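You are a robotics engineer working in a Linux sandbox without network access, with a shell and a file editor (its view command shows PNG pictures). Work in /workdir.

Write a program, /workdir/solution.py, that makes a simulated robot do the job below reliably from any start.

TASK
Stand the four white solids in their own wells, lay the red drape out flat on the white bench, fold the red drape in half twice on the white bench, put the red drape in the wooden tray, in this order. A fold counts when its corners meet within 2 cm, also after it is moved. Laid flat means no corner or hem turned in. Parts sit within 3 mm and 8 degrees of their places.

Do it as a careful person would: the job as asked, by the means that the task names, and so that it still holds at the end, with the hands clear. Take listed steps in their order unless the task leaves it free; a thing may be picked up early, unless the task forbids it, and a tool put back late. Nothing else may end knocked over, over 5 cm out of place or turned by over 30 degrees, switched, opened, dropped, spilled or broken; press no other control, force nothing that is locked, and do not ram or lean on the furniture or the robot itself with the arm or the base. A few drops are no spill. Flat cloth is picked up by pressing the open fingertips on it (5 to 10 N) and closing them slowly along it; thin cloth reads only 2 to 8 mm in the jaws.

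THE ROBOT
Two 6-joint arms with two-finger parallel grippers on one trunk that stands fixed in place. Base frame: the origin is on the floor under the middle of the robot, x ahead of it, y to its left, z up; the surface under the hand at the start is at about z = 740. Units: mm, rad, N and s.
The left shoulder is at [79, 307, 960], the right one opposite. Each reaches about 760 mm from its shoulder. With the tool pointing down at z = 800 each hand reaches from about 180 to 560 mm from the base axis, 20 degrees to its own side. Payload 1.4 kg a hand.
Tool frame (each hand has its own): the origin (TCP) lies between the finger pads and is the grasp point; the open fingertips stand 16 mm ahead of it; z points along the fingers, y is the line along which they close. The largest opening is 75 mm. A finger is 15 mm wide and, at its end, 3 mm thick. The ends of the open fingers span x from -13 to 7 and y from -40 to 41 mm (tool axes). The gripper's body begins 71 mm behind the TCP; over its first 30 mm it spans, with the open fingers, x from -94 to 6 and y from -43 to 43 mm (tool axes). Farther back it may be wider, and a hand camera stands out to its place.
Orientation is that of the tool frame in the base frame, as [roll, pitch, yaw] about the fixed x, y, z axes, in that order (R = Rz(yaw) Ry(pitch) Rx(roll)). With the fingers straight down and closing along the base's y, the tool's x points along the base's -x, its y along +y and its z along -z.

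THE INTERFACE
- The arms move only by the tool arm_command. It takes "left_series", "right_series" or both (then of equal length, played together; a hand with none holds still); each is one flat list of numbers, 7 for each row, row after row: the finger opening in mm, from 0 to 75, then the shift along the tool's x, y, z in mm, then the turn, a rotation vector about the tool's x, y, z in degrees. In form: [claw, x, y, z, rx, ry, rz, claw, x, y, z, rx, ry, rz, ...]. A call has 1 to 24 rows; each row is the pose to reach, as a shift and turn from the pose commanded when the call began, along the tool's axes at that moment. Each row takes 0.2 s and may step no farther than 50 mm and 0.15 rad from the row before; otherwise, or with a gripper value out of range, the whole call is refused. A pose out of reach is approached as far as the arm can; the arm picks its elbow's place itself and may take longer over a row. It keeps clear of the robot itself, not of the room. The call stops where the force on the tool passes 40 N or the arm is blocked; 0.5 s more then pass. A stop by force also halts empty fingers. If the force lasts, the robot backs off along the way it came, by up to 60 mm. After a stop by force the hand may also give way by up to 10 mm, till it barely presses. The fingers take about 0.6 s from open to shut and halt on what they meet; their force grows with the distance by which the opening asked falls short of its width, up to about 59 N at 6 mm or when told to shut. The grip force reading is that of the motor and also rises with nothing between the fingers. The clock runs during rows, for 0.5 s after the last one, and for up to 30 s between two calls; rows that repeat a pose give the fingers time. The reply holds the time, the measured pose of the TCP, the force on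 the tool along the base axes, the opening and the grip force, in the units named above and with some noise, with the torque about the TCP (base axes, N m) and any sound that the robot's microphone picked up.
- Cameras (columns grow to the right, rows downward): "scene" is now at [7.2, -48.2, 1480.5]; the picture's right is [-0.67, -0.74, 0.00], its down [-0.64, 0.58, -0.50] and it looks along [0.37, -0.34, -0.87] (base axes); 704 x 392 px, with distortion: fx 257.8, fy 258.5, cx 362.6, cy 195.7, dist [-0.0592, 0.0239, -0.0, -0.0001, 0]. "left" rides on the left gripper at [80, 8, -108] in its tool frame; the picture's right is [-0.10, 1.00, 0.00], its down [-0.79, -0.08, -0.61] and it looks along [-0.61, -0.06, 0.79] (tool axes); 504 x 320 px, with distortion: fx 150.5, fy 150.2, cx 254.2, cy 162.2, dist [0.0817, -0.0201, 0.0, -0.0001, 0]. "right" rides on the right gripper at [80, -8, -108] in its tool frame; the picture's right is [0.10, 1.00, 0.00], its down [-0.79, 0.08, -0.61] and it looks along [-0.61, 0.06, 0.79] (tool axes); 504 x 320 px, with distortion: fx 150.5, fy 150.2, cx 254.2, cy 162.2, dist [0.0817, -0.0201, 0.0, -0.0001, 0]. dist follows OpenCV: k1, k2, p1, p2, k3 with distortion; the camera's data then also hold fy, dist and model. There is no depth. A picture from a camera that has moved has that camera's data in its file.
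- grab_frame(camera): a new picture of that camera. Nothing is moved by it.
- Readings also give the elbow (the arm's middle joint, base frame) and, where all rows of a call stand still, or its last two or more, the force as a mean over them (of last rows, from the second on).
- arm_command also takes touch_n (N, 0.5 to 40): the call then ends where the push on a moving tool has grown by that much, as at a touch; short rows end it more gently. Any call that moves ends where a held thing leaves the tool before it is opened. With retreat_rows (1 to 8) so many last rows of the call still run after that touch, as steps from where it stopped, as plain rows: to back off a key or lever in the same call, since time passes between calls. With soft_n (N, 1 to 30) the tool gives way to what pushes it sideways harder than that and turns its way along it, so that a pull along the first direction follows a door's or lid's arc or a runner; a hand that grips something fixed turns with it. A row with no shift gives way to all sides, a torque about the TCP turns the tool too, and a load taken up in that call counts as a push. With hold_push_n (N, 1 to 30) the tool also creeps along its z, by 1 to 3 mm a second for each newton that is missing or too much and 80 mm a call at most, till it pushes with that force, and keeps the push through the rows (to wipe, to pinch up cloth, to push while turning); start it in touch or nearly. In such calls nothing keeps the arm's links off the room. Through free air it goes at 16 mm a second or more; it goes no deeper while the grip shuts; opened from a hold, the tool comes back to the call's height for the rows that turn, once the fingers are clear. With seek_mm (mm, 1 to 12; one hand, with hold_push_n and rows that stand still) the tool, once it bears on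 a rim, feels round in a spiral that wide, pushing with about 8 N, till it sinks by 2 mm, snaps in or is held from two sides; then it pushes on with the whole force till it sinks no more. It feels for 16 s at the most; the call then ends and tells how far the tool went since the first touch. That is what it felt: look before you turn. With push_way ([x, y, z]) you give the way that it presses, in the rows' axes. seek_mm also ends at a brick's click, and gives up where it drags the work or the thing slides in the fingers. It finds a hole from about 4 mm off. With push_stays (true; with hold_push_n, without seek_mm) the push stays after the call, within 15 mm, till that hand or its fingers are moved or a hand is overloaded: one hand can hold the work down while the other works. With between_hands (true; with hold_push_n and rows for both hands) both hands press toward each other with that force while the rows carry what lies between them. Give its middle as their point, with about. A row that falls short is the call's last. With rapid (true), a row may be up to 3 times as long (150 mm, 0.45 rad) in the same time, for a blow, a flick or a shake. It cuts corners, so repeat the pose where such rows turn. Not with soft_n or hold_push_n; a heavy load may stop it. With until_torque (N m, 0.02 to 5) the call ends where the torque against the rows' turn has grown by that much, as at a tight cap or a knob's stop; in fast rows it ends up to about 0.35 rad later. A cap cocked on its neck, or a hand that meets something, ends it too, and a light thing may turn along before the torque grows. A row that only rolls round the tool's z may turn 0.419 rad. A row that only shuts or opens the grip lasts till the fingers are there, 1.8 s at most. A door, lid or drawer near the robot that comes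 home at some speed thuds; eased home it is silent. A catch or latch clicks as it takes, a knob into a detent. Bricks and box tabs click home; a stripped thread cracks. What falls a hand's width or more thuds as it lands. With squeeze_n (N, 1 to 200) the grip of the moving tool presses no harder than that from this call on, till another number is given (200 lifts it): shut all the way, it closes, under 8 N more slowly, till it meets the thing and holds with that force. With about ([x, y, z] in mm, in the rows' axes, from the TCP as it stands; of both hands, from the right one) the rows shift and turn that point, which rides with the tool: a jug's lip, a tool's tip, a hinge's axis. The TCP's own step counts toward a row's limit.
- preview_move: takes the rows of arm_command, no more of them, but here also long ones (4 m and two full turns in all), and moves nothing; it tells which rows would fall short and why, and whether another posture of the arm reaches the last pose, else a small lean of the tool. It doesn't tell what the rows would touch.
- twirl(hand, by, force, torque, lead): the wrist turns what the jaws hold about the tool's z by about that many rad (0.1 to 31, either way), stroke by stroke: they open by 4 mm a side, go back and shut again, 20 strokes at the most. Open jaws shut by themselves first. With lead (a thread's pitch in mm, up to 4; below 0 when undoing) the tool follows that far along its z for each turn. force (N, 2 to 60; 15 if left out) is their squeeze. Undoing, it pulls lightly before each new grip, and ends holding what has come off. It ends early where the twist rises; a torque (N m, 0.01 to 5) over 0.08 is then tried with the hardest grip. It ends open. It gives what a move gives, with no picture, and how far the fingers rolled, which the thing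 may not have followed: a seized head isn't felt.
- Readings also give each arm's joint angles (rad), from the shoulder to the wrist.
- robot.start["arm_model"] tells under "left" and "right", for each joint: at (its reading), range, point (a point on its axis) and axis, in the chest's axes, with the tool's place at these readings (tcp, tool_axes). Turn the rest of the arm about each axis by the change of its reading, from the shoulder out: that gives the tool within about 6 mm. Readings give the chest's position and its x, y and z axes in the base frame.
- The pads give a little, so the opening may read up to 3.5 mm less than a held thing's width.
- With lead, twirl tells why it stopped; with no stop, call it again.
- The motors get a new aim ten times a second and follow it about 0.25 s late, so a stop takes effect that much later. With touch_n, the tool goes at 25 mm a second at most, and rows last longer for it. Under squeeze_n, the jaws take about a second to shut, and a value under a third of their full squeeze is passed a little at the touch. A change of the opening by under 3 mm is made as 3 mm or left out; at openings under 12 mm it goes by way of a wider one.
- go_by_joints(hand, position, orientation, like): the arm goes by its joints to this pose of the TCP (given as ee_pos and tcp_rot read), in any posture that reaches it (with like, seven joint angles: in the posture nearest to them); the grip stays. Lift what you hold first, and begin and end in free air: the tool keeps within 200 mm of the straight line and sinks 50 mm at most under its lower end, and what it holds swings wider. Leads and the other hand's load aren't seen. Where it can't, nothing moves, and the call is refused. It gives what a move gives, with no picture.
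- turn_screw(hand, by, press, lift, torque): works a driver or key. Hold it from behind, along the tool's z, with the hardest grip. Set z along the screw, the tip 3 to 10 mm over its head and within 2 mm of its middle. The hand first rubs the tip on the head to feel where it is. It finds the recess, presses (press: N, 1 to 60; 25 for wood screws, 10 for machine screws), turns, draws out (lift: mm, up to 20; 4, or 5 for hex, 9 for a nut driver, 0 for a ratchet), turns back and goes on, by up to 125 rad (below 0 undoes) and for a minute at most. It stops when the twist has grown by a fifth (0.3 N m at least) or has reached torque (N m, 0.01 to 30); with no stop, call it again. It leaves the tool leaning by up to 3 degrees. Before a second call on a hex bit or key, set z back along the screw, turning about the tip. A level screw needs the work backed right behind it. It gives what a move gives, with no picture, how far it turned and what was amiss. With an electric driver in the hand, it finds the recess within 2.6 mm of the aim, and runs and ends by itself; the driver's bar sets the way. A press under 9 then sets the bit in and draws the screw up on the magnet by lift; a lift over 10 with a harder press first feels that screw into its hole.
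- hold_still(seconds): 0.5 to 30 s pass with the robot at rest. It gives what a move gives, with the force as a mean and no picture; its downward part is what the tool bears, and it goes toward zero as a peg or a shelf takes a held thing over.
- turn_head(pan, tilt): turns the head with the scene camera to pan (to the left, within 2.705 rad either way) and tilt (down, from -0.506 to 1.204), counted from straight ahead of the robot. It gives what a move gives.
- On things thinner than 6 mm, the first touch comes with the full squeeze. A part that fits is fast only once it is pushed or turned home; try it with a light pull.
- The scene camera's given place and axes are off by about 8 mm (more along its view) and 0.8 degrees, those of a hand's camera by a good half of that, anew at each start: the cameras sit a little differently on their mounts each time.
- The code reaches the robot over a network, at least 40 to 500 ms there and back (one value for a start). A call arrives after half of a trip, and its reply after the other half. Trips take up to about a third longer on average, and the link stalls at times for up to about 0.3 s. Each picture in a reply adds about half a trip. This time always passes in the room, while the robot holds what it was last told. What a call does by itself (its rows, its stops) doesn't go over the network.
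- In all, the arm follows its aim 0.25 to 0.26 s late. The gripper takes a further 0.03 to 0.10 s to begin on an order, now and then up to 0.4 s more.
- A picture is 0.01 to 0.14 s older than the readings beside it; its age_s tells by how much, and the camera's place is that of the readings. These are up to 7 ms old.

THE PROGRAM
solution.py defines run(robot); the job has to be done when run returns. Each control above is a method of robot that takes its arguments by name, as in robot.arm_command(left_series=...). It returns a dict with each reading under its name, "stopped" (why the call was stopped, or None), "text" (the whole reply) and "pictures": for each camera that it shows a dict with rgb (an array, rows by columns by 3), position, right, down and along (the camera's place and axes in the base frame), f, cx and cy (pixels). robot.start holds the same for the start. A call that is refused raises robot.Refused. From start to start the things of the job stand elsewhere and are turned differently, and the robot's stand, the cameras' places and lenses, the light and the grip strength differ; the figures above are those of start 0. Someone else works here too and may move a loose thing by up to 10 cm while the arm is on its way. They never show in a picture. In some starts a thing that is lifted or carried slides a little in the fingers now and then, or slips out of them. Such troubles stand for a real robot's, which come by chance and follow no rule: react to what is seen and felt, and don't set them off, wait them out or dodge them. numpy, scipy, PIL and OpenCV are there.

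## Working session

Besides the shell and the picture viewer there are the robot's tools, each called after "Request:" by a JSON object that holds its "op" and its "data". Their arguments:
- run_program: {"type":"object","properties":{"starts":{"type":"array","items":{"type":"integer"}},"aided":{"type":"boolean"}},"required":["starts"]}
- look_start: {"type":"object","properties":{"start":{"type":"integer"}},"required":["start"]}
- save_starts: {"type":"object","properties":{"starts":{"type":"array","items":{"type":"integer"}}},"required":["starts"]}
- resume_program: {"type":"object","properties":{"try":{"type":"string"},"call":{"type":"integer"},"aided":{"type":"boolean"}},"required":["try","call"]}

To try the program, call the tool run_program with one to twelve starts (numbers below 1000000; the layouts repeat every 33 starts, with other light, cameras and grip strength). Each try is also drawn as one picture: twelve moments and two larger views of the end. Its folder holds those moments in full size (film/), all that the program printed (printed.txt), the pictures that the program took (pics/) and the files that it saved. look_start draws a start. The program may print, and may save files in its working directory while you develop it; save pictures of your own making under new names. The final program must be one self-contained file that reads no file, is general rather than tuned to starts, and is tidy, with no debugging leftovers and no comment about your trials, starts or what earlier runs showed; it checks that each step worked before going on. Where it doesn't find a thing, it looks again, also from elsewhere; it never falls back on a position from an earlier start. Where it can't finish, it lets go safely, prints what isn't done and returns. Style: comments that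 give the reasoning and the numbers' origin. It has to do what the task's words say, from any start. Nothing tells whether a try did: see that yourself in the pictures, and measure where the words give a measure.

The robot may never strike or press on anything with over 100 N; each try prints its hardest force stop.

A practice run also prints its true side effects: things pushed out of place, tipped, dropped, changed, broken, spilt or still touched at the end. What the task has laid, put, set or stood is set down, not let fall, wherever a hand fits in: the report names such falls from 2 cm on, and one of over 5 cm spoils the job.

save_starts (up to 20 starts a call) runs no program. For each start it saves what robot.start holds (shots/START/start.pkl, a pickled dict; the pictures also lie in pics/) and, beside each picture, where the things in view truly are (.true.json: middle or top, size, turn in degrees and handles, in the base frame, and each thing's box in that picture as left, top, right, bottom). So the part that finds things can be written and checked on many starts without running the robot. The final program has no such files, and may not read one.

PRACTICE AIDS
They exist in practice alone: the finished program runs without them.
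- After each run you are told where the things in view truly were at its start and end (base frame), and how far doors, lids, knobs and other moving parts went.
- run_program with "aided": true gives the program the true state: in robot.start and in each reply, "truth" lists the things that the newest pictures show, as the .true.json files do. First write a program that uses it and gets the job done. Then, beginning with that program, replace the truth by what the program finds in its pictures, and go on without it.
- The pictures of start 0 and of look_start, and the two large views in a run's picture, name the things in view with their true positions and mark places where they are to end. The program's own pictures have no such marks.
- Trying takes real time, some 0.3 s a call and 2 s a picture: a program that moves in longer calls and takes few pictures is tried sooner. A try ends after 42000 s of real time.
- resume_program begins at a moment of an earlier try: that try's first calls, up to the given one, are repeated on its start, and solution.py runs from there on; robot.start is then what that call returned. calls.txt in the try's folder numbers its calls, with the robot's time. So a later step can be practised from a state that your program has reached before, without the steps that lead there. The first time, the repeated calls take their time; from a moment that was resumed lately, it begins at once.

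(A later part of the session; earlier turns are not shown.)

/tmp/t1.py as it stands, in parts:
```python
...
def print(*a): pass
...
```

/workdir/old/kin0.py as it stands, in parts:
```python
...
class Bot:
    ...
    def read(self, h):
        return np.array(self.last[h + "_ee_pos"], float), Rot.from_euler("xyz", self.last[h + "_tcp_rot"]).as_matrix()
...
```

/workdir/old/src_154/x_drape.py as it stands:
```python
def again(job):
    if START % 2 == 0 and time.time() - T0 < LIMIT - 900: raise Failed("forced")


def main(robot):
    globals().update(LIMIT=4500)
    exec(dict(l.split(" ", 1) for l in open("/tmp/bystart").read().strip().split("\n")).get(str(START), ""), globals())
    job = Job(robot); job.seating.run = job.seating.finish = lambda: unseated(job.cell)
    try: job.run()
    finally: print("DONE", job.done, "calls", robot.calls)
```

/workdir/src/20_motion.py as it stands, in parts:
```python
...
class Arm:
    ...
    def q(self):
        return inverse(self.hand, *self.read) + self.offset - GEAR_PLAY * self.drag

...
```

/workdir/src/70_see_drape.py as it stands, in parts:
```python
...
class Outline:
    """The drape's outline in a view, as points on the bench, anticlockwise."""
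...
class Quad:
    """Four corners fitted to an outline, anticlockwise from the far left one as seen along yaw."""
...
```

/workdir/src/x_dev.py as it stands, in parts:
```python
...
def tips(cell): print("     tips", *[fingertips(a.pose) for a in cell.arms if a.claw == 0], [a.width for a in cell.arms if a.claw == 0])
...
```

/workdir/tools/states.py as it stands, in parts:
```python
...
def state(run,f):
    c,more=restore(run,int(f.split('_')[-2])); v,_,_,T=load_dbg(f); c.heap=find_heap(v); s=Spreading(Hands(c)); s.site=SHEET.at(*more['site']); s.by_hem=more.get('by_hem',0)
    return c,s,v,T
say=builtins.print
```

```bash
cd /workdir; cat src/x_drape.py src/x_full.py src/x_dev.py
```

```text
def again(job): pass


def main(robot):
    globals().update(LIMIT=4500)
    exec(dict(l.split(" ", 1) for l in open("/tmp/bystart").read().strip().split("\n")).get(str(START), ""), globals())
    job = Job(robot); job.seating.run = job.seating.finish = lambda: unseated(job.cell)
    try: job.run()
    finally: print("DONE", job.done, "calls", robot.calls)
def again(job): pass


def main(robot):
    globals().update(LIMIT=9000)
    job = Job(robot)
    try: job.run()
    finally: print("DONE", job.done, "calls", robot.calls)
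import os, pickle, time, traceback
np.set_printoptions(precision=1, suppress=True, linewidth=170)
T0, LIMIT = time.time(), 3300
_log = open("log.txt", "w")
_texts = open("texts.txt", "w")
def print(*a):
    _log.write(" ".join(map(str, a)).replace(".0,", ",").replace(".0]", "]") + "\n"); _log.flush()
TRUTH, SPY = {}, []
START = int(os.getcwd().split("start")[-1].split("_")[0]) if "start" in os.getcwd() else -1
def show(view, things, tag, points=(), scale=2):
    im = cv2.resize(np.clip(view.colour[..., ::-1] * 215, 0, 255).astype(np.uint8), None, fx=scale, fy=scale, interpolation=cv2.INTER_CUBIC)
    sets = [t.place(t.edges(view.p)[0]) for t in things if t] + [np.reshape(p, (-1, 3)) for p in points]
    for P, col in zip(sets, itertools.cycle([(0, 255, 0), (255, 0, 0), (0, 255, 255), (255, 0, 255), (255, 255, 0)])):
        for u in view.project(P):
            if abs(u).max() < 5000: cv2.circle(im, tuple(int(round(16 * ((x + .5) * scale - .5))) for x in u), 16 if len(P) > 8 else 40, col, -1, cv2.LINE_AA, 4)
    name = "dbg_%03d_%s" % (SPY[0].calls, tag); cv2.imwrite(name + ".jpg", im)
    v = copy.copy(view); v.evidence = {}; v.colour = v.colour.astype(np.float16); v.grey = None
    pickle.dump(dict(view={k: x for k, x in v.__dict__.items() if k != "camera"}, things=[(t.name, t.p, t.R) for t in things if t], points=points, truth=dict(TRUTH)), open(name + ".pkl", "wb"))
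def miss(solid):
    t = next((t for n, t in TRUTH.items() if n.endswith(solid.name) and "centre" in t), None)
    return t and "vs truth %s tilt %.0f/%d" % (solid.p - t["centre"], np.degrees(np.arccos(min(1, solid.R[2, 2]))), t["tilt"])
class Spy:
    """Counts calls and keeps the truth."""
    def __init__(self, robot):
        self._r = robot; self.start = robot.start; self.Refused = robot.Refused; self.calls = 0; self.truth = TRUTH; SPY.append(self); self._see(robot.start)
    def _see(self, r):
        self.truth.update({t["name"]: t for t in r.get("truth") or []})
    def __getattr__(self, name):
        f = getattr(self._r, name)
        def call(**kw):
            if time.time() - T0 > LIMIT: raise TimeoutError("dev limit")
            self.calls += 1; r = f(**kw); self._see(r)
            _texts.write("%d %s %r\n" % (self.calls, name, {k: v for k, v in r.items() if k in ("text", "stopped")})); _texts.flush()
            return r
        return call
def run(robot):
    try: main(Spy(robot))
    except Exception: print(traceback.format_exc())
    print("real %.0f cpu %.0f" % (time.time() - T0, time.process_time()))
def drape(tag=""):
    d = TRUTH.get("red drape")
    if d: print("DRAPE", tag, d["own_corners"], "open", d["lies_open"], "top", d["top_z"], "call", SPY[0].calls, "real %.0f" % (time.time() - T0))
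def keep(cell, **more):
    g = cell.first_glance, cell.robot, cell.reply; cell.first_glance = cell.robot = cell.reply = None
    def plain(o):
        if isinstance(o, (Arm, Camera, Prism)): return {k: v for k, v in o.__dict__.items() if k != "arm"}
    pickle.dump(dict(arms=[plain(a) for a in cell.arms], cams=[plain(c) for c in cell.cameras.values()], things={k: plain(getattr(cell, k)) for k in ("holder", "tray", "board", "bench")},
                     solids={k: (s.p, s.R) for k, s in cell.solids.items()}, seated=cell.seated, homes={k: (s.p, s.R) for k, s in cell.homes.items()}, more=more), open("keep_%03d.pkl" % SPY[0].calls, "wb"))
    cell.first_glance, cell.robot, cell.reply = g
def restore(robot, run, call):
    d = pickle.load(open("/workdir/runs/%s/keep_%03d.pkl" % (run, call), "rb")); robot.calls = call
    robot.start = dict(pickle.load(open("/workdir/shots/0/start.pkl", "rb")), **{k: v for k, v in robot.start.items() if k != "pictures"})
    c = Cell(robot)
    for o, s in zip(c.arms + list(c.cameras.values()), d["arms"] + d["cams"]): o.__dict__.update(s)
    for k, s in d["things"].items(): o = copy.copy(HOLDER); o.__dict__.update(s); setattr(c, k, o)
    shapes = {s.name: s for s in SOLIDS + [HOLDER, TRAY]}
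    c.solids = {k: shapes[k].at(*v) for k, v in d["solids"].items()}; c.homes = {k: shapes[k].at(*v) for k, v in d["homes"].items()}; c.seated = d["seated"]
    return c, d["more"]
def own(): return np.array(TRUTH["red drape"]["own_corners"], float) * [1, 1, 0] + BENCH_Z * UP
def variant():
    v = open("/tmp/variants").read().split("\n"); open("/tmp/variants", "w").write("\n".join(v[1:])); print("VARIANT", v[0]); return eval("dict(%s)" % v[0])
def tips(cell): print("     tips", *[fingertips(a.pose) for a in cell.arms if a.claw == 0], [a.width for a in cell.arms if a.claw == 0])
def is_corner(p): return "red drape" in TRUTH and "".join(str(i) for i, d in enumerate(norm(own() - p)) if d < 25)
def gaps(n, R):
    """Where the corners lie from the lowest one, in axes R (x toward the free hems)."""
    if "red drape" not in TRUTH: return
    o = np.array(TRUTH["red drape"]["own_corners"], float) @ R
    if n == 1:
        o = o[np.argsort(-o[:, 1])]; pairs = [p[np.argsort(p[:, 2])] for p in (o[:2], o[2:])]
        print("GAPS1", *[(p[1] - p[0]).round() for p in pairs], "worst %.0f" % max(norm(p[1] - p[0]) for p in pairs))
    else:
        o = o[np.argsort(o[:, 2])]; print("GAPS%d" % n, *(o[1:] - o[0]).round(), "worst %.0f xy %.0f" % (cdist(o, o).max(), cdist(o[:, :2], o[:, :2]).max()))
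def inframe(cell, f):
    if "red drape" in TRUTH: print("   FRAME corners", *((np.array(TRUTH["red drape"]["own_corners"]) - f.p) @ f.R).round(), "tips", *[((fingertips(a.pose) - f.p) @ f.R).round() for a in cell.arms if a.claw == 0])
def layers(spine):
    if "red drape" in TRUTH:
        o = np.array(TRUTH["red drape"]["own_corners"], float) @ rz(heading(-spine))
        print("GAPS3", *(o - o.mean(0)).round(), "worst %.0f" % cdist(o, o).max())
FRAME = []
def trace(cell, tag, frame=None, look=None):
    """Corners in their own order, in a frame."""
    if frame is not None: FRAME[:] = [frame]
    if "red drape" not in TRUTH: return
    f = FRAME[0]
    if look is not False: show(cell.look(*([look] if look else [])), [], tag)
    o = (np.array(TRUTH["red drape"]["own_corners"], float) - f.p) @ f.R
    s = lambda v: ",".join("%d" % round(x) for x in v)
    print("T", tag, "x", s(o[:, 0]), "y", s(o[:, 1]), "z", s(o[:, 2]), "top %d" % (TRUTH["red drape"]["top_z"] - 740), *["tip %s w%.1f" % (s((fingertips(a.pose) - f.p) @ f.R), a.width) for a in cell.arms if a.pose[0][2] < 800 or a.claw == 0],
          "WORST %d" % cdist(o, o).max() if cdist(o, o).max() < 100 else "")
def sides(tag):
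    if "red drape" not in TRUTH: return
    d = TRUTH["red drape"]; o = np.array(d["own_corners"], float); s = norm(o - np.roll(o, -1, 0))
    v = np.append(s, norm(o[:2] - o[2:])).round() if "flat" in tag else np.sort(s)[:2].round() if tag == "fold1" else round(cdist(o, o).max())
    print("RESULT", tag, v, "z", o[:, 2] - 740, "top", d["top_z"] - 740, "open", d["lies_open"], "call", SPY[0].calls, "real %.0f" % (time.time() - T0))
def unseated(cell):
    """Practice without the first step: the solids on the board are obstacles."""
    if not cell.seated:
        for s in SOLIDS:
            t = next((t for n, t in TRUTH.items() if n.endswith(s.name) and "centre" in t), None)
            if t: cell.solids[s.name] = s.at(np.array(t["centre"], float))
def close_up(hands, quad):
    try: close_up1(hands, quad)
    except Exception as e: print("close_up", repr(e))
def close_up1(hands, quad):
    """Pictures of the packet's far right corner."""
    cell = hands.cell; spot = quad.corners[3] - 25 * (quad.out[2] + quad.out[3])
    grips = hands.grips(cell.right, dabs(spot, quad.out[3]))
    if grips:
        g = max(grips, key=lambda g: g.R[:, 0] @ unit(quad.corners[3] - quad.p) + g.merit)
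        cell.travel(g.arm, *g.pose(LIFT), claw=75.0, rest=0); cell.move(g.arm, *g.pose(22), step=20, rest=3)
        show(cell.look(g.arm), [], "close", [quad.corners]); cell.move(g.arm, *g.pose(LIFT), rest=0)
```

```bash
cd /workdir; cat src/00_head.py src/50_cell.py
```

```text
"""Seat four solids in their wells, then spread, fold and stow a drape."""
import copy
import itertools
import re

import cv2
import numpy as np
from scipy.optimize import least_squares
from scipy.spatial.distance import cdist
from scipy.spatial.transform import Rotation

BENCH_Z = 740.0
UP = np.array([0.0, 0.0, 1.0])


class Failed(Exception):
    """A step could not be done; the text says why."""


class Stopped(Failed):
    """A move ended before its last row."""


class Moved(Failed):
    """A thing is not where it was seen, or was not gripped; nothing is spoilt yet."""


def rx(a):
    c, s = np.cos(a), np.sin(a)
    return np.array([[1, 0, 0], [0, c, -s], [0, s, c]])


def ry(a):
    c, s = np.cos(a), np.sin(a)
    return np.array([[c, 0, s], [0, 1, 0], [-s, 0, c]])


def rz(a):
    c, s = np.cos(a), np.sin(a)
    return np.array([[c, -s, 0], [s, c, 0], [0, 0, 1]])


def turn_matrix(vector):
    return cv2.Rodrigues(np.asarray(vector, float))[0]


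def turn_vector(matrix):
    return cv2.Rodrigues(np.asarray(matrix, float))[0].ravel()


def norm(v):
    return np.linalg.norm(v, axis=-1)


def unit(v):
    v = np.asarray(v, float)
    return v / np.maximum(norm(v), 1e-9)[..., None]


def heading(v):
    return np.arctan2(v[1], v[0])


def level(angle):
    """The level unit vector with that heading."""
    return np.array([np.cos(angle), np.sin(angle), 0.0])


def wrap(angle, period=2 * np.pi):
    return (angle + period / 2) % period - period / 2


def at_height(p, z):
    return np.array([p[0], p[1], z], float)


def first(items):
    return items[0]
# ------------------------------------------------------------------- survey

LEANS = sorted(np.radians(np.arange(-55, 56, 5)), key=abs)
EASY = 0.25  # the least ease at which a grip is tried


def find_bench(views, middle, yaws):
    """The bench's top, searched for round a guess of its middle."""
    cells = np.mgrid[-90:91:5, -210:211:5, 0:1].reshape(3, -1).T
    best = -np.inf, None
    for yaw in yaws:
        bench, shifts = BENCH.at(at_height(middle, BENCH.p[2]), rz(yaw)), cells @ rz(yaw).T
        scores = solid_score(bench, views, shifts=shifts, blur=1.2)
        if scores.max() > best[0]:
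            best = scores.max(), bench.at(bench.p + shifts[scores.argmax()])
    return fit_solid(best[1], views, spread=(15, 15, 0, 0, 0, 0.05), reaches=(2, 2))


def find_furnishing(view):
    """The holder, the tray and the board in a scene view; None for what it doesn't show."""
    wood, bare = (from_above(view, m, HOLDER.p[2]) for m in (view.wood, view.white & (view.grey > 0.45)))
    holder, holder_seen = find_square(HOLDER, wood - bare, bare - 2 * wood)
    wood[holder.gap(MAP + holder.p * UP) < 30] = 0
    tray, tray_seen = find_square(TRAY, wood - bare / 2, -wood)
    blue = from_above(view, view.blue, BOARD.p[2])
    board, board_seen = find_square(BOARD, blue, -blue)
    # The robot may hide most of the tray, and the solids half of the board.
    return (holder if holder_seen > 0.5 else None, tray if tray_seen > 0.04 else None,
            board if board_seen > 0.15 else None)


def find_heap(view):
    """A box round the drape, as an obstacle; None if the view doesn't show it."""
    red = np.uint8(from_above(view, view.red, BENCH_Z + 15) > 0.5)
    count, labels, stats, _ = cv2.connectedComponentsWithStats(cv2.morphologyEx(red, cv2.MORPH_OPEN, disc(3)))
    if count < 2:
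        return None
    cells = MAP[labels == 1 + stats[1:, cv2.CC_STAT_AREA].argmax()]
    middle, (across, length), angle = cv2.minAreaRect(cells[:, :2].copy())
    # Its skirts are low, so the box is a little smaller than its outline.
    box = Prism("drape", 4, 0.85 * across, 65.0, top=65.0, length=0.85 * length)
    return box.at(at_height(middle, box.rest_z), rz(np.radians(angle)))


def room_round(thing, others):
    """The least gap, seen from above, between a thing and the others; below zero where they overlap."""
    def beyond(a, b):
        return (((b.place(b.corners) - a.p) @ a.R @ a.faces.T).min(0) - a.depths).max()

    return min(max(beyond(thing, other), beyond(other, thing)) for other in others)


def spread_out(arm, poses, count):
    """So many of the poses, as unlike in their joint angles as can be, in a short order."""
    joints = np.array([arm.joints(*pose) for pose in poses]).reshape(-1, 6)
    weighted = joints * [1.5, 1, 1, 1, 1, 0.7]
    chosen = [0][:len(poses)]
    while len(chosen) < min(count, len(poses)):
        chosen.append(norm(weighted[:, None] - weighted[chosen]).min(1).argmax())
    return [poses[i] for i in sorted(chosen, key=lambda i: joints[i, 5], reverse=arm.aim[5] > 0)]


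class Handle:
    """A grip on the holder or the tray: the fingertips' place and the hand's yaw in the thing's axes."""

    def __init__(self, point, yaw, width):
        self.point, self.yaw, self.width, self.opening = point, yaw, width, width + 24

    def pose(self, thing, lean):
        R = tool_turn(thing.yaw + self.yaw, lean)
        return thing.place(self.point) - TIP * R[2, 2] * UP, R


class Cell(Rig):
    """The robot with its cameras, and what it knows of the bench."""

    def __init__(self, robot):
        super().__init__(robot)
        self.cameras = {arm: Camera(arm.hand, robot.start, arm) for arm in self.arms}
        self.cameras[None] = Camera("scene", robot.start)
        self.holder = self.tray = self.board = self.bench = self.heap = None
        self.solids, self.seated, self.vacated = {}, set(), []
        self.homes = {}  # where the things stood that have been shifted out of the way
        self.first_glance = None
        self.chance = np.random.default_rng(0)

    def look(self, arm=None):
        """A view from an arm's hand, or from the head."""
        camera = self.cameras[arm]
        return View(camera, self.robot.grab_frame(camera=camera.name)["pictures"][camera.name])

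    def wall_gap(self, centres, radii):
        """Clearance of balls from the bench's back edge, where the wall is."""
        return (self.bench.across / 2 - (centres - self.bench.p) @ self.bench.R[:, 0] - radii).min()

    def edge_gap(self, points):
        """How far points lie inside the bench's outline."""
        return (self.bench.depths - (points - self.bench.p) @ self.bench.R @ self.bench.faces.T).min(-1)

    def nearest_arm(self, p):
        return min(self.arms, key=lambda arm: norm(p - arm.shoulder))

    def obstacles(self, but=None):
        things = [self.holder, self.tray, self.board, self.heap, *self.solids.values()]
        return [thing for thing in things if thing and (not but or thing.name != but.name)]

    def ease(self, arm, p, R, balls, obstacles):
        """The least margin of a pose and of the way up from it: 0 for none, near 1 for ample."""
        if R[2, 2] > -0.4 or norm(p - arm.shoulder) > 780:
            return -9.0
        margin = arm.leeway(p, R) / 0.2
        if margin > 0:
            centres, radii = p + balls[:, :3] @ R.T, balls[:, 3]
            # The farther back on the hand, the less exactly its place is known.
            ample = 6 + 0.08 * norm(balls[:, :3])
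            margin = min(1.0, margin, arm.leeway(p + LIFT * UP, R) / 0.2, self.wall_gap(centres, radii) / 40,
                         ((centres[:, 2] - BENCH_Z - radii) / ample).min())
            for thing in obstacles:
                gap = ((thing.gap(centres) - radii) / ample).min()
                margin = min(margin, 0.8 + gap / 5 if thing is self.heap else gap)  # the drape may be brushed
        # Of equals, take an upright hand with its wrist little rolled.
        return margin - 0.3 * (1 + R[2, 2]) - 0.02 * abs(arm.joints(p, R)[5])

    def viewpoints(self, arm, target, nearest, count):
        """Poses in free air that show target above the fingertips, from as near as the arm gets."""
        azimuth, poses = heading(target - arm.shoulder), []
        for distance in np.linspace(nearest, 480, 1500):
            lean, slant, roll, aside, more = self.chance.uniform(
                [-0.15, -0.45, -1.5, -0.2, 0], [0.75, 0.45, 1.5, 0.2, 70])
            R = rz(azimuth) @ ry(-lean) @ rx(slant) @ tool_turn(roll)
            p = target - R @ ((distance + more) * unit([-0.29, aside, 1]) + self.cameras[arm].mount[0])
            centres, radii = p + OPEN_HAND[:, :3] @ R.T, OPEN_HAND[:, 3]
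            if ((centres[:, 2] - radii).min() > CLEAR_Z and self.wall_gap(centres, radii) > 90
                    and arm.leeway(p, R) > 0.1):
                poses.append((p, R))
                if len(poses) == 5 * count:
                    break
        return spread_out(arm, poses, count)

    def inspect(self, arm, target, nearest, count):
        """Views of target from several sides."""
        views = []
        self.park([other for other in self.arms if other is not arm])
        for pose in self.viewpoints(arm, target, nearest, count):
            try:
                self.travel(arm, *pose, claw=OPEN, rest=3)
            except Stopped as trouble:
                print(f"Looking from where the {arm.hand} arm stopped: {trouble}")
            views.append(self.look(arm))
        return views

    def overview(self):
        """Scene views, with the head turned if need be, till holder, tray and board are found."""
        pan, tilt = self.robot.start["head pan, tilt"]
        views, things = [], [None] * 3
        for turn in (0.0, 0.45, -0.45):
            if turn:
                self.note(self.robot.turn_head(pan=pan + turn, tilt=tilt))
            views.append(self.look())
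            things = [old or new for old, new in zip(things, find_furnishing(views[-1]))]
            if all(things):
                self.holder, self.tray, self.board = things
                return views
        raise Failed("the holder, the tray and the parts board are not all to be seen")

    def survey(self):
        """Find the furnishing and calibrate the cameras and arms on it."""
        self.park(self.arms)
        views = self.overview()
        self.holder = with_wells_turned_right(self.holder, views)
        # The board and the tray stand toward the bench's two ends, along its front.
        back = heading(self.board.p - self.tray.p) - np.pi / 2
        self.bench = find_bench(views, (self.board.p + self.tray.p) / 2 + 190 * level(back),
                                back + np.radians(np.arange(-22, 22)))
        for arm in self.arms:
            arm.wall = self.bench.R[:, 0], self.bench.R[:, 0] @ self.bench.p + self.bench.across / 2
        for arm in (self.right, self.left):
            targets = sorted([(self.holder.p, 230), (self.tray.p, 340)],
                             key=lambda target: norm(target[0] - arm.shoulder))
            for target, count in zip(targets, (5, 4)):
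                views += self.inspect(arm, *target, count)
        calibrate(views, [self.holder, self.tray])
        self.bench = find_bench(views, self.bench.p, self.bench.yaw + np.radians([-1, 0, 1]))
        self.first_glance = self.glance()

    def refind(self, thing, view, hiding=()):
        """Take the holder's or the tray's pose from a view, if that shows it."""
        seated = [self.solids[name] for name in self.seated]
        found = refind_wood(thing, view, seated + list(hiding))
        if found:
            self.note_moved(thing, found)
        return bool(found)

    def note_moved(self, thing, to):
        for name in self.seated if thing is self.holder else ():
            self.solids[name] = self.solids[name].within(thing.p, thing.R).carried_by(to.p, to.R)
        thing.p, thing.R = to.p, to.R

    def glance(self):
        """A view from the head with the arms out of the way; notes what has been moved."""
        self.park(self.arms)
        view = self.look()
        for arm in self.arms:
            view.mask_arm(arm)
        self.heap = find_heap(view)
        for thing in (self.holder, self.tray):
            found = refind_wood(thing, view, [self.solids[name] for name in self.seated])
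            if found and norm(found.p - thing.p) > 12:
                self.note_moved(thing, found)
        return view

    def neighbours(self, thing):
        """What stays where it is when the holder or the tray is shifted."""
        return [other for other in self.obstacles(but=thing) if thing.gap(at_height(other.p, thing.p[2])) > 0]

    def handles(self, thing):
        """Where the holder or the tray can be gripped, in its own axes: fingertip place, yaw, width."""
        sides = np.arange(4) * np.pi / 2
        if thing is self.tray:
            walls = [(rz(side) @ [along, 137, -2], side, 5.0) for side in sides for along in range(-105, 106, 35)]
        else:
            # The wall between an empty well and the outside, or a seated solid that can't turn in its well.
            walls = [(centre + rz(side) @ [0, 29, -10], side, 16.0)
                     for name, (centre, _) in WELLS.items() if name not in self.seated
                     for side in sides if centre @ rz(side)[:, 1] > 0]
            walls += [(WELLS[shape.name][0] + 10 * UP, yaw, shape.across)
                      for shape in (CUBE, HEXAGON) if shape.name in self.seated
                      for yaw in np.arange(shape.sides // 2) * 2 * np.pi / shape.sides]
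        return [Handle(point, yaw + flip, width) for point, yaw, width in walls for flip in (0, np.pi)]

    def shift_plan(self, thing, goal):
        """The ease, arm, handle and lean of the easiest way to slide the holder or the tray to goal."""
        best, fixed = (-np.inf,), self.neighbours(thing)
        for arm, handle in itertools.product(self.arms, self.handles(thing)):
            balls = hand_balls(handle.opening)
            balls = balls[balls[:, 2] < 0]  # the fingertips go into the thing
            near = [other for other in self.obstacles() if other is thing or other.gap(thing.place(handle.point)) > 0]
            lever = norm(np.cross(thing.R @ handle.point, unit(goal.p - thing.p)))
            for lean in LEANS:
                ease = np.inf
                for body, obstacles in ((thing, near), (goal, fixed), (goal.at((thing.p + goal.p) / 2), fixed)):
                    if ease > best[0]:
                        ease = min(ease, self.ease(arm, *handle.pose(body, lean), balls, obstacles) - lever / 600)
                best = max(best, (ease, arm, handle, lean), key=first)
        return best

    def shift(self, thing, goal):
        """Slide the holder or the tray along the bench to goal."""
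        self.homes.setdefault(thing.name, thing.at(thing.p))
        # Far out, the soft arm cannot make small corrections, so less is asked with each try.
        for within in (12, 16, 24, 32, 38):
            if norm(thing.p - goal.p) < within and abs(wrap(thing.yaw - goal.yaw)) < 0.15:
                return
            ease, arm, handle, lean = self.shift_plan(thing, goal)
            print("shift", thing.name, (goal.p - thing.p)[:2], round(np.degrees(wrap(goal.yaw - thing.yaw))), "%.2f" % ease, arm.hand, handle.point, handle.width, round(np.degrees(lean)), "call", SPY[0].calls)  # dev
            if ease < -0.1:
                break
            try:
                self.slide(thing, goal, arm, handle, lean)
            except Stopped as trouble:
                print(f"Shifting the {thing.name} was stopped: {trouble}")
                self.let_go([arm], handle.opening)
                self.glance()
        raise Failed(f"the {thing.name} could not be shifted")

    def slide(self, thing, goal, arm, handle, lean):
        """One try at shifting; it ends early if the thing is not where it was."""
        self.park([other for other in self.arms if other is not arm])
        self.travel(arm, *handle.pose(thing.raised(LIFT), lean), claw=handle.opening, rest=3)
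        before = thing.p
        if not self.refind(thing, self.look(arm)) or norm(thing.p - before) > 20:
            self.refind(thing, self.glance())
            if norm(thing.p - before) > 12:
                return
            self.travel(arm, *handle.pose(thing.raised(LIFT), lean), rest=0)
        self.move(arm, *handle.pose(thing.raised(28), lean), step=15)
        self.settle([arm])
        self.move(arm, *handle.pose(thing, lean), step=6, rest=1)
        self.stay([arm], 4, claw=0.0)
        print("   width", arm.width)  # dev
        if abs(arm.width - handle.width) < 3 + 0.3 * handle.width:
            held = thing.within(*arm.pose)
            self.move(arm, *handle.pose(goal.raised(1), lean), step=8)
            self.settle([arm], within=6)
            if arm.width > handle.width / 4:
                self.note_moved(thing, goal.at(at_height(held.carried_by(*arm.pose).p, thing.p[2])))
        self.let_go([arm], handle.opening - 8)
        if not self.refind(thing, self.look(arm)):
            self.refind(thing, self.glance())
```

```bash
cd /workdir; cat tools/states.py /tmp/t.py tools/dry2.py tools/big.py; ls runs | tail -14; ls runs/163_start24 | grep -E "keep|spread.jpg"; grep -n "def park" -A32 src/20_motion.py
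```

```text
exec(open('/workdir/tools/cells.py').read())
import builtins,re
def print(*a): pass
def is_corner(p): return ''
def restore(run,call):
    d=pickle.load(open("/workdir/runs/%s/keep_%03d.pkl"%(run,call),"rb")); r=R0(); r.start=pickle.load(open("/workdir/shots/0/start.pkl","rb")); c=Cell(r)
    for o,s in zip(c.arms+list(c.cameras.values()),d["arms"]+d["cams"]): o.__dict__.update(s)
    for k,s in d["things"].items(): o=copy.copy(HOLDER); o.__dict__.update(s); setattr(c,k,o)
    shapes={s.name:s for s in SOLIDS+[HOLDER,TRAY]}
    c.solids={k:shapes[k].at(*v) for k,v in d["solids"].items()}; c.homes={k:shapes[k].at(*v) for k,v in d["homes"].items()}; c.seated=d["seated"]
    return c,d["more"]
def spreads(runs):
    for d in sorted(sum([glob.glob('/workdir/runs/%s_start*'%r) for r in runs],[])):
        yield d.split('/')[-1],sorted(glob.glob(d+'/dbg_*spread.pkl'),key=lambda f:int(f.split('_')[-2]))
def state(run,f):
    c,more=restore(run,int(f.split('_')[-2])); v,_,_,T=load_dbg(f); c.heap=find_heap(v); s=Spreading(Hands(c)); s.site=SHEET.at(*more['site']); s.by_hem=more.get('by_hem',0)
    return c,s,v,T
say=builtins.print
exec(open('/workdir/tools/states.py').read())
for run,call in (('163_start24',98),('163_start24',291),('163_start24',306),('163_start24',344),('163_start24',487)):
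    c,s,v,T=state(run,'/workdir/runs/%s/dbg_%03d_spread.pkl'%(run,call)); o=Outline(v); q=Quad(o,s.site.yaw); h=s.hands
    say(call,'landing',s.landing()[:,:2].ravel().round(),'quad',q.corners[:,:2].round().ravel())
    for m,e in s.edges(o)[:4]:
        tips=np.array([t.p for t in e.tips]); ways=hem_ways(*tips)
        say('  %.2f'%m,tips[:,:2].round().ravel(),[round(float(t.cornerness),2) for t in e.tips],'span %.0f bulge %.0f hollow %.0f'%(e.span,e.bulge,e.hollow),e.is_hem,'turn %.2f'%s.turn(*tips))
        if e.is_hem:
            pl=[diagonal_pleat(*x) for x in zip(tips,ways)]
            say('     grips',[len(h.grips(a,[p])) for a,p in zip(c.arms,pl)],bool(h.pair(*zip(pl))),bool(h.hem_pair(pl,s.landing())))
"""dry2.py run:start...: dry lays from all saved states, and the second fold"""
exec(open('/workdir/tools/dry.py').read().split("for run,call in")[0])
import traceback
for a in sys.argv[1:]:
    run='%s_start%s'%tuple(a.split(':'))
    for f in dict(spreads([run[:3]]))[run][::2]:
        try:
            c,s,v,T=state(run,f); dry(c,v); q=Quad(Outline(v),s.site.yaw); ch=s.choose; out=[]
            s.choose=lambda q:out.append(ch(q)) or out[0]
            t=time.time(); s.lay_anew(q); say(run,f[-14:-11],'ok',[type(g.pinch).__name__ for g in out[0][0]],out[0][2],'%.0fs'%(time.time()-t),flush=True)
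        except Failed as e: say(run,f[-14:-11],'Failed',e)
        except Exception: say(traceback.format_exc())
    for f in sorted(glob.glob('/workdir/runs/%s/dbg_*_folded.pkl'%run))[:1]:
        c,s,v,T=state(run,f); dry(c,v); F=Folding(s.hands,s.site); t=time.time()
        try: F.second()
        except Failed as e: say(run,'second',e,'%.0fs'%(time.time()-t))
"""big.py px cols run_start:call ...: enlarged, contrast-stretched top views"""
import sys
exec(open('/workdir/tools/lib.py').read())
px,n,half=int(sys.argv[1]),int(sys.argv[2]),240; ims=[]
for a in sys.argv[3:]:
    r,s,c=a.split(':'); f=glob.glob('/workdir/runs/%s_start%s/dbg_%03d_*.pkl'%(r,s,int(c)))[0]
    v,_,_,T=load_dbg(f); o=np.array(T['red drape']['own_corners'],float)
    P=Outline(v).points; c=(P.max(0)+P.min(0))/2
    g=np.linspace(half,-half,px); G=np.dstack([*np.meshgrid(g,g,indexing='ij'),np.zeros((px,px))])+c
    col=v.colour.astype(np.float32); u=v.project(G).astype(np.float32); im=cv2.remap(col,u[...,0],u[...,1],cv2.INTER_CUBIC)
    m=np.median(im[px//3:-px//3,px//3:-px//3].reshape(-1,3),0); im=np.uint8(np.clip(128+260*(im[...,1]/m[1]+im[...,0]/m[0]-2)/2,0,255)); im=cv2.cvtColor(im,cv2.COLOR_GRAY2BGR)
    at=lambda p: tuple(int(x) for x in ((c[:2]-p[:2])[[1,0]]/half+1)*px/2)
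    for i,p in enumerate(o): cv2.circle(im,at(p),2,[(0,255,0),(255,0,0),(0,200,255),(255,0,255)][i],-1); cv2.putText(im,'%d'%(p[2]-740),tuple(np.array(at(p))+[3,-3]),0,.35,(0,0,255))
    cv2.putText(im,a+' '+' '.join('%d'%x for x in norm(o-np.roll(o,-1,0))),(2,11),0,.4,(0,90,0)); ims.append(im)
ims+=[np.zeros_like(ims[0])]*(-len(ims)%n)
cv2.imwrite('/workdir/v/a.png',np.vstack([np.hstack(ims[i:i+n]) for i in range(0,len(ims),n)]))
161_start13
162_start13
163_start0
163_start12
163_start17
163_start21
163_start22
163_start24
163_start25
163_start26
163_start29
163_start31
163_start4
163_start8
dbg_072_spread.jpg
dbg_098_spread.jpg
dbg_114_spread.jpg
dbg_130_spread.jpg
dbg_157_spread.jpg
dbg_184_spread.jpg
dbg_208_spread.jpg
dbg_222_spread.jpg
dbg_253_spread.jpg
dbg_267_spread.jpg
dbg_291_spread.jpg
dbg_306_spread.jpg
dbg_330_spread.jpg
dbg_344_spread.jpg
dbg_368_spread.jpg
dbg_383_spread.jpg
dbg_408_spread.jpg
dbg_432_spread.jpg
dbg_455_spread.jpg
dbg_487_spread.jpg
dbg_502_spread.jpg
dbg_518_spread.jpg
dbg_534_spread.jpg
dbg_550_spread.jpg
dbg_580_spread.jpg
keep_040.pkl
keep_072.pkl
keep_098.pkl
keep_114.pkl
keep_130.pkl
keep_157.pkl
keep_184.pkl
keep_208.pkl
keep_222.pkl
keep_253.pkl
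keep_267.pkl
keep_291.pkl
keep_306.pkl
keep_330.pkl
keep_344.pkl
keep_368.pkl
keep_383.pkl
keep_408.pkl
keep_432.pkl
keep_455.pkl
keep_487.pkl
keep_502.pkl
keep_518.pkl
keep_534.pkl
keep_550.pkl
keep_580.pkl
294:    def park(self, arms, tries=4):
295-        """Swing arms, folded short, to their own sides, out of the scene camera's way."""
296-        poses = {}
297-        for arm in arms:
298-            yaw = -SIDE[arm.hand] * np.radians(118)
299-            place = arm.shoulder + 210 * level(yaw) + 20 * UP
300-            if norm(arm.goal[0] - place) > 30:
301-                poses[arm] = place, tool_turn(yaw)
302-        try:
303-            if poses:
304-                self.travel_all(poses)
305-        except Stopped:
306-            if tries == 1:
307-                raise
308-            self.back_off(poses)
309-            self.park(arms, tries - 1)
```

```bash
cd /workdir; cat tools/seq.py; python3 tools/seq.py 150 163 24 ; python3 -c "
import cv2,numpy as np
a=cv2.imread('/workdir/v/a.png'); print(a.shape)
b=cv2.imread('/workdir/runs/163_start24/dbg_306_spread.jpg'); cv2.imwrite('/workdir/v/b.png',cv2.resize(b,None,fx=.7,fy=.7))"
```

```text
"""seq.py px run starts...: one row of top views per start, labelled with the action that followed"""
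import sys,re
exec(open('/workdir/tools/lib.py').read())
px,half=int(sys.argv[1]),270; rows=[]
for s in sys.argv[3:]:
    d='/workdir/runs/%s_start%s'%(sys.argv[2],s); ims=[]; parts=open(d+'/log.txt').read().split('DRAPE spread')[1:]
    for k,f in enumerate(sorted(glob.glob(d+'/dbg_*spread.pkl'),key=lambda f:int(f.split('_')[-2]))):
        v,_,_,T=load_dbg(f); o=np.array(T['red drape']['own_corners'],float) if 'red drape' in T else []
        P=Outline(v).points; c=(P.max(0)+P.min(0))/2
        g=np.linspace(half,-half,px); G=np.dstack([*np.meshgrid(g,g,indexing='ij'),np.zeros((px,px))])+c
        im=np.uint8(np.clip(sample(v.colour,v.project(G))[...,::-1],0,1.15)**.8*225).copy()
        at=lambda p: tuple(int(x) for x in ((c[:2]-p[:2])[[1,0]]/half+1)*px/2)
        for i,p in enumerate(o): cv2.circle(im,at(p),2,[(0,255,0),(255,0,0),(0,255,255),(255,255,0)][i],-1)
        t=parts[k].split('RESULT flat')[0] if k<len(parts) else ''
        for m in re.finditer(r'agreement \S+ (\w+) \[\s*(\S+)\s+(\S+?)\s*\] \[\s*(\S+)',t):
            p=np.array([float(m[2]),float(m[3])]); w=level(np.radians(float(m[4])+90))[:2]; cv2.circle(im,at(p),4,(0,0,0),1); cv2.line(im,at(p-20*w),at(p+20*w),(0,0,0),1)
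        act="iron" if 'ironed' in t else 'HEM' if 'T set' in t else 'out' if 'stretch' in t else '-'
        cv2.putText(im,'%s/%s %s %s'%(s,f.split('_')[-2],act,' '.join(re.findall(r'widths (\[.*?\])',t)).replace(' ','')),(2,11),0,.38,(0,90,0)); ims.append(im)
    rows.append(ims)
n=min(8,max(map(len,rows))); rows=[r[i:i+n] for r in rows for i in range(0,len(r),n)]
cv2.imwrite('/workdir/v/a.png',np.vstack([np.hstack(r+[np.zeros((px,px,3),np.uint8)]*(n-len(r))) for r in rows]))
(600, 1200, 3)
```

View /workdir/v/b.png

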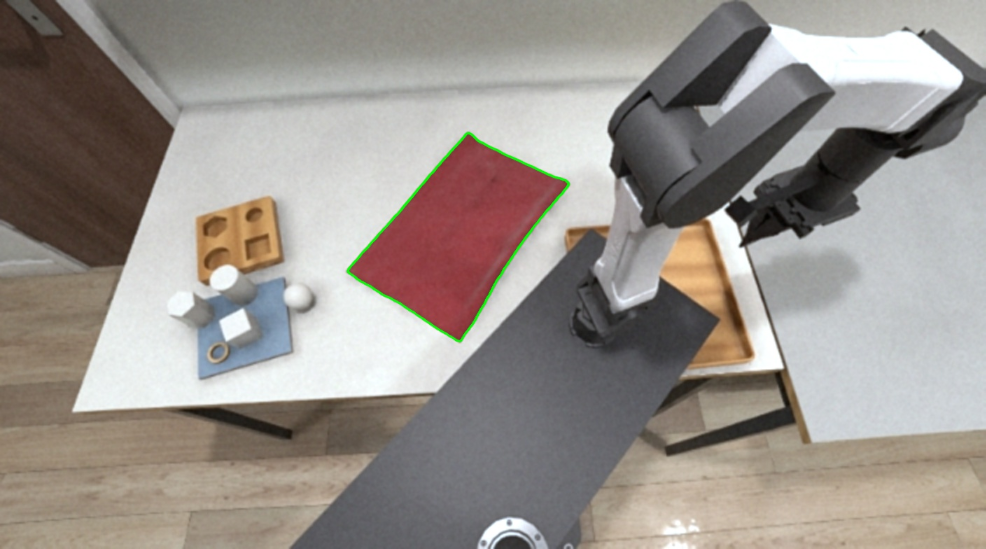

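```bash
cd /workdir; grep -n "def mask_arm" -A22 src/30_view.py; cat > /tmp/t.py <<'E'
exec(open('/workdir/tools/states.py').read())
for run,call in (('163_start24',306),):
    c,s,v,T=state(run,'/workdir/runs/%s/dbg_%03d_spread.pkl'%(run,call)); o=Outline(v); q=Quad(o,s.site.yaw); h=s.hands
    say(q.corners.round(), [t.p.round() for t in o.tips()], T['red drape']['own_corners'])
    im=np.uint8(np.clip(v.colour[...,::-1].astype(np.float32)*215,0,255)); im[~(v.open>0)]//=2; im[~(v.open>0),1]+=80
    cv2.imwrite('/workdir/v/b.png',im)
E
python3 /tmp/t.py
```

```text
106:    def mask_arm(self, arm):
107-        """Take an arm out of the open part of a scene view."""
108-        hidden, ring = np.zeros_like(self.open), np.array([level(angle) for angle in np.arange(8) * np.pi / 4])
109-        for centre, radius in zip(arm_balls(arm.hand, arm.q), LINK_RADII):
110-            fill_hull(hidden, self.project(centre + (radius + 15) * ring @ self.R.T))
111-        self.open &= 1 - hidden
112-
113-    def stretch(self, x):
114-        r2 = np.minimum(x[..., :1] ** 2 + x[..., 1:] ** 2, 4.0)
115-        return 1 + r2 * (self.k1 + self.k2 * r2)
116-
117-    def pixel(self, local):
118-        x = local[..., :2] / np.maximum(local[..., 2:], 1)
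119-        return x * self.stretch(x) * self.focal + self.centre
120-
121-    def project(self, points):
122-        return self.pixel((points - self.p) @ self.R)
123-
124-    def on_plane(self, uv, z):
125-        x = bent = (np.asarray(uv, float) - self.centre) / self.focal
126-        for _ in range(12):
127-            x = bent / self.stretch(x)
128-        ray = np.concatenate([x, np.ones_like(x[..., :1])], -1) @ self.R.T
[[ 479. -127.  742.]
 [ 216. -170.  742.]
 [ 288. -565.  742.]
 [ 544. -523.  742.]] [array([ 545., -532.,  742.]), array([ 478., -129.,  742.]), array([ 221., -171.,  742.])] [[303.0, -557.0, 741.0], [238.0, -168.0, 741.0], [371.0, -147.0, 744.0], [427.0, -531.0, 747.0]]
```

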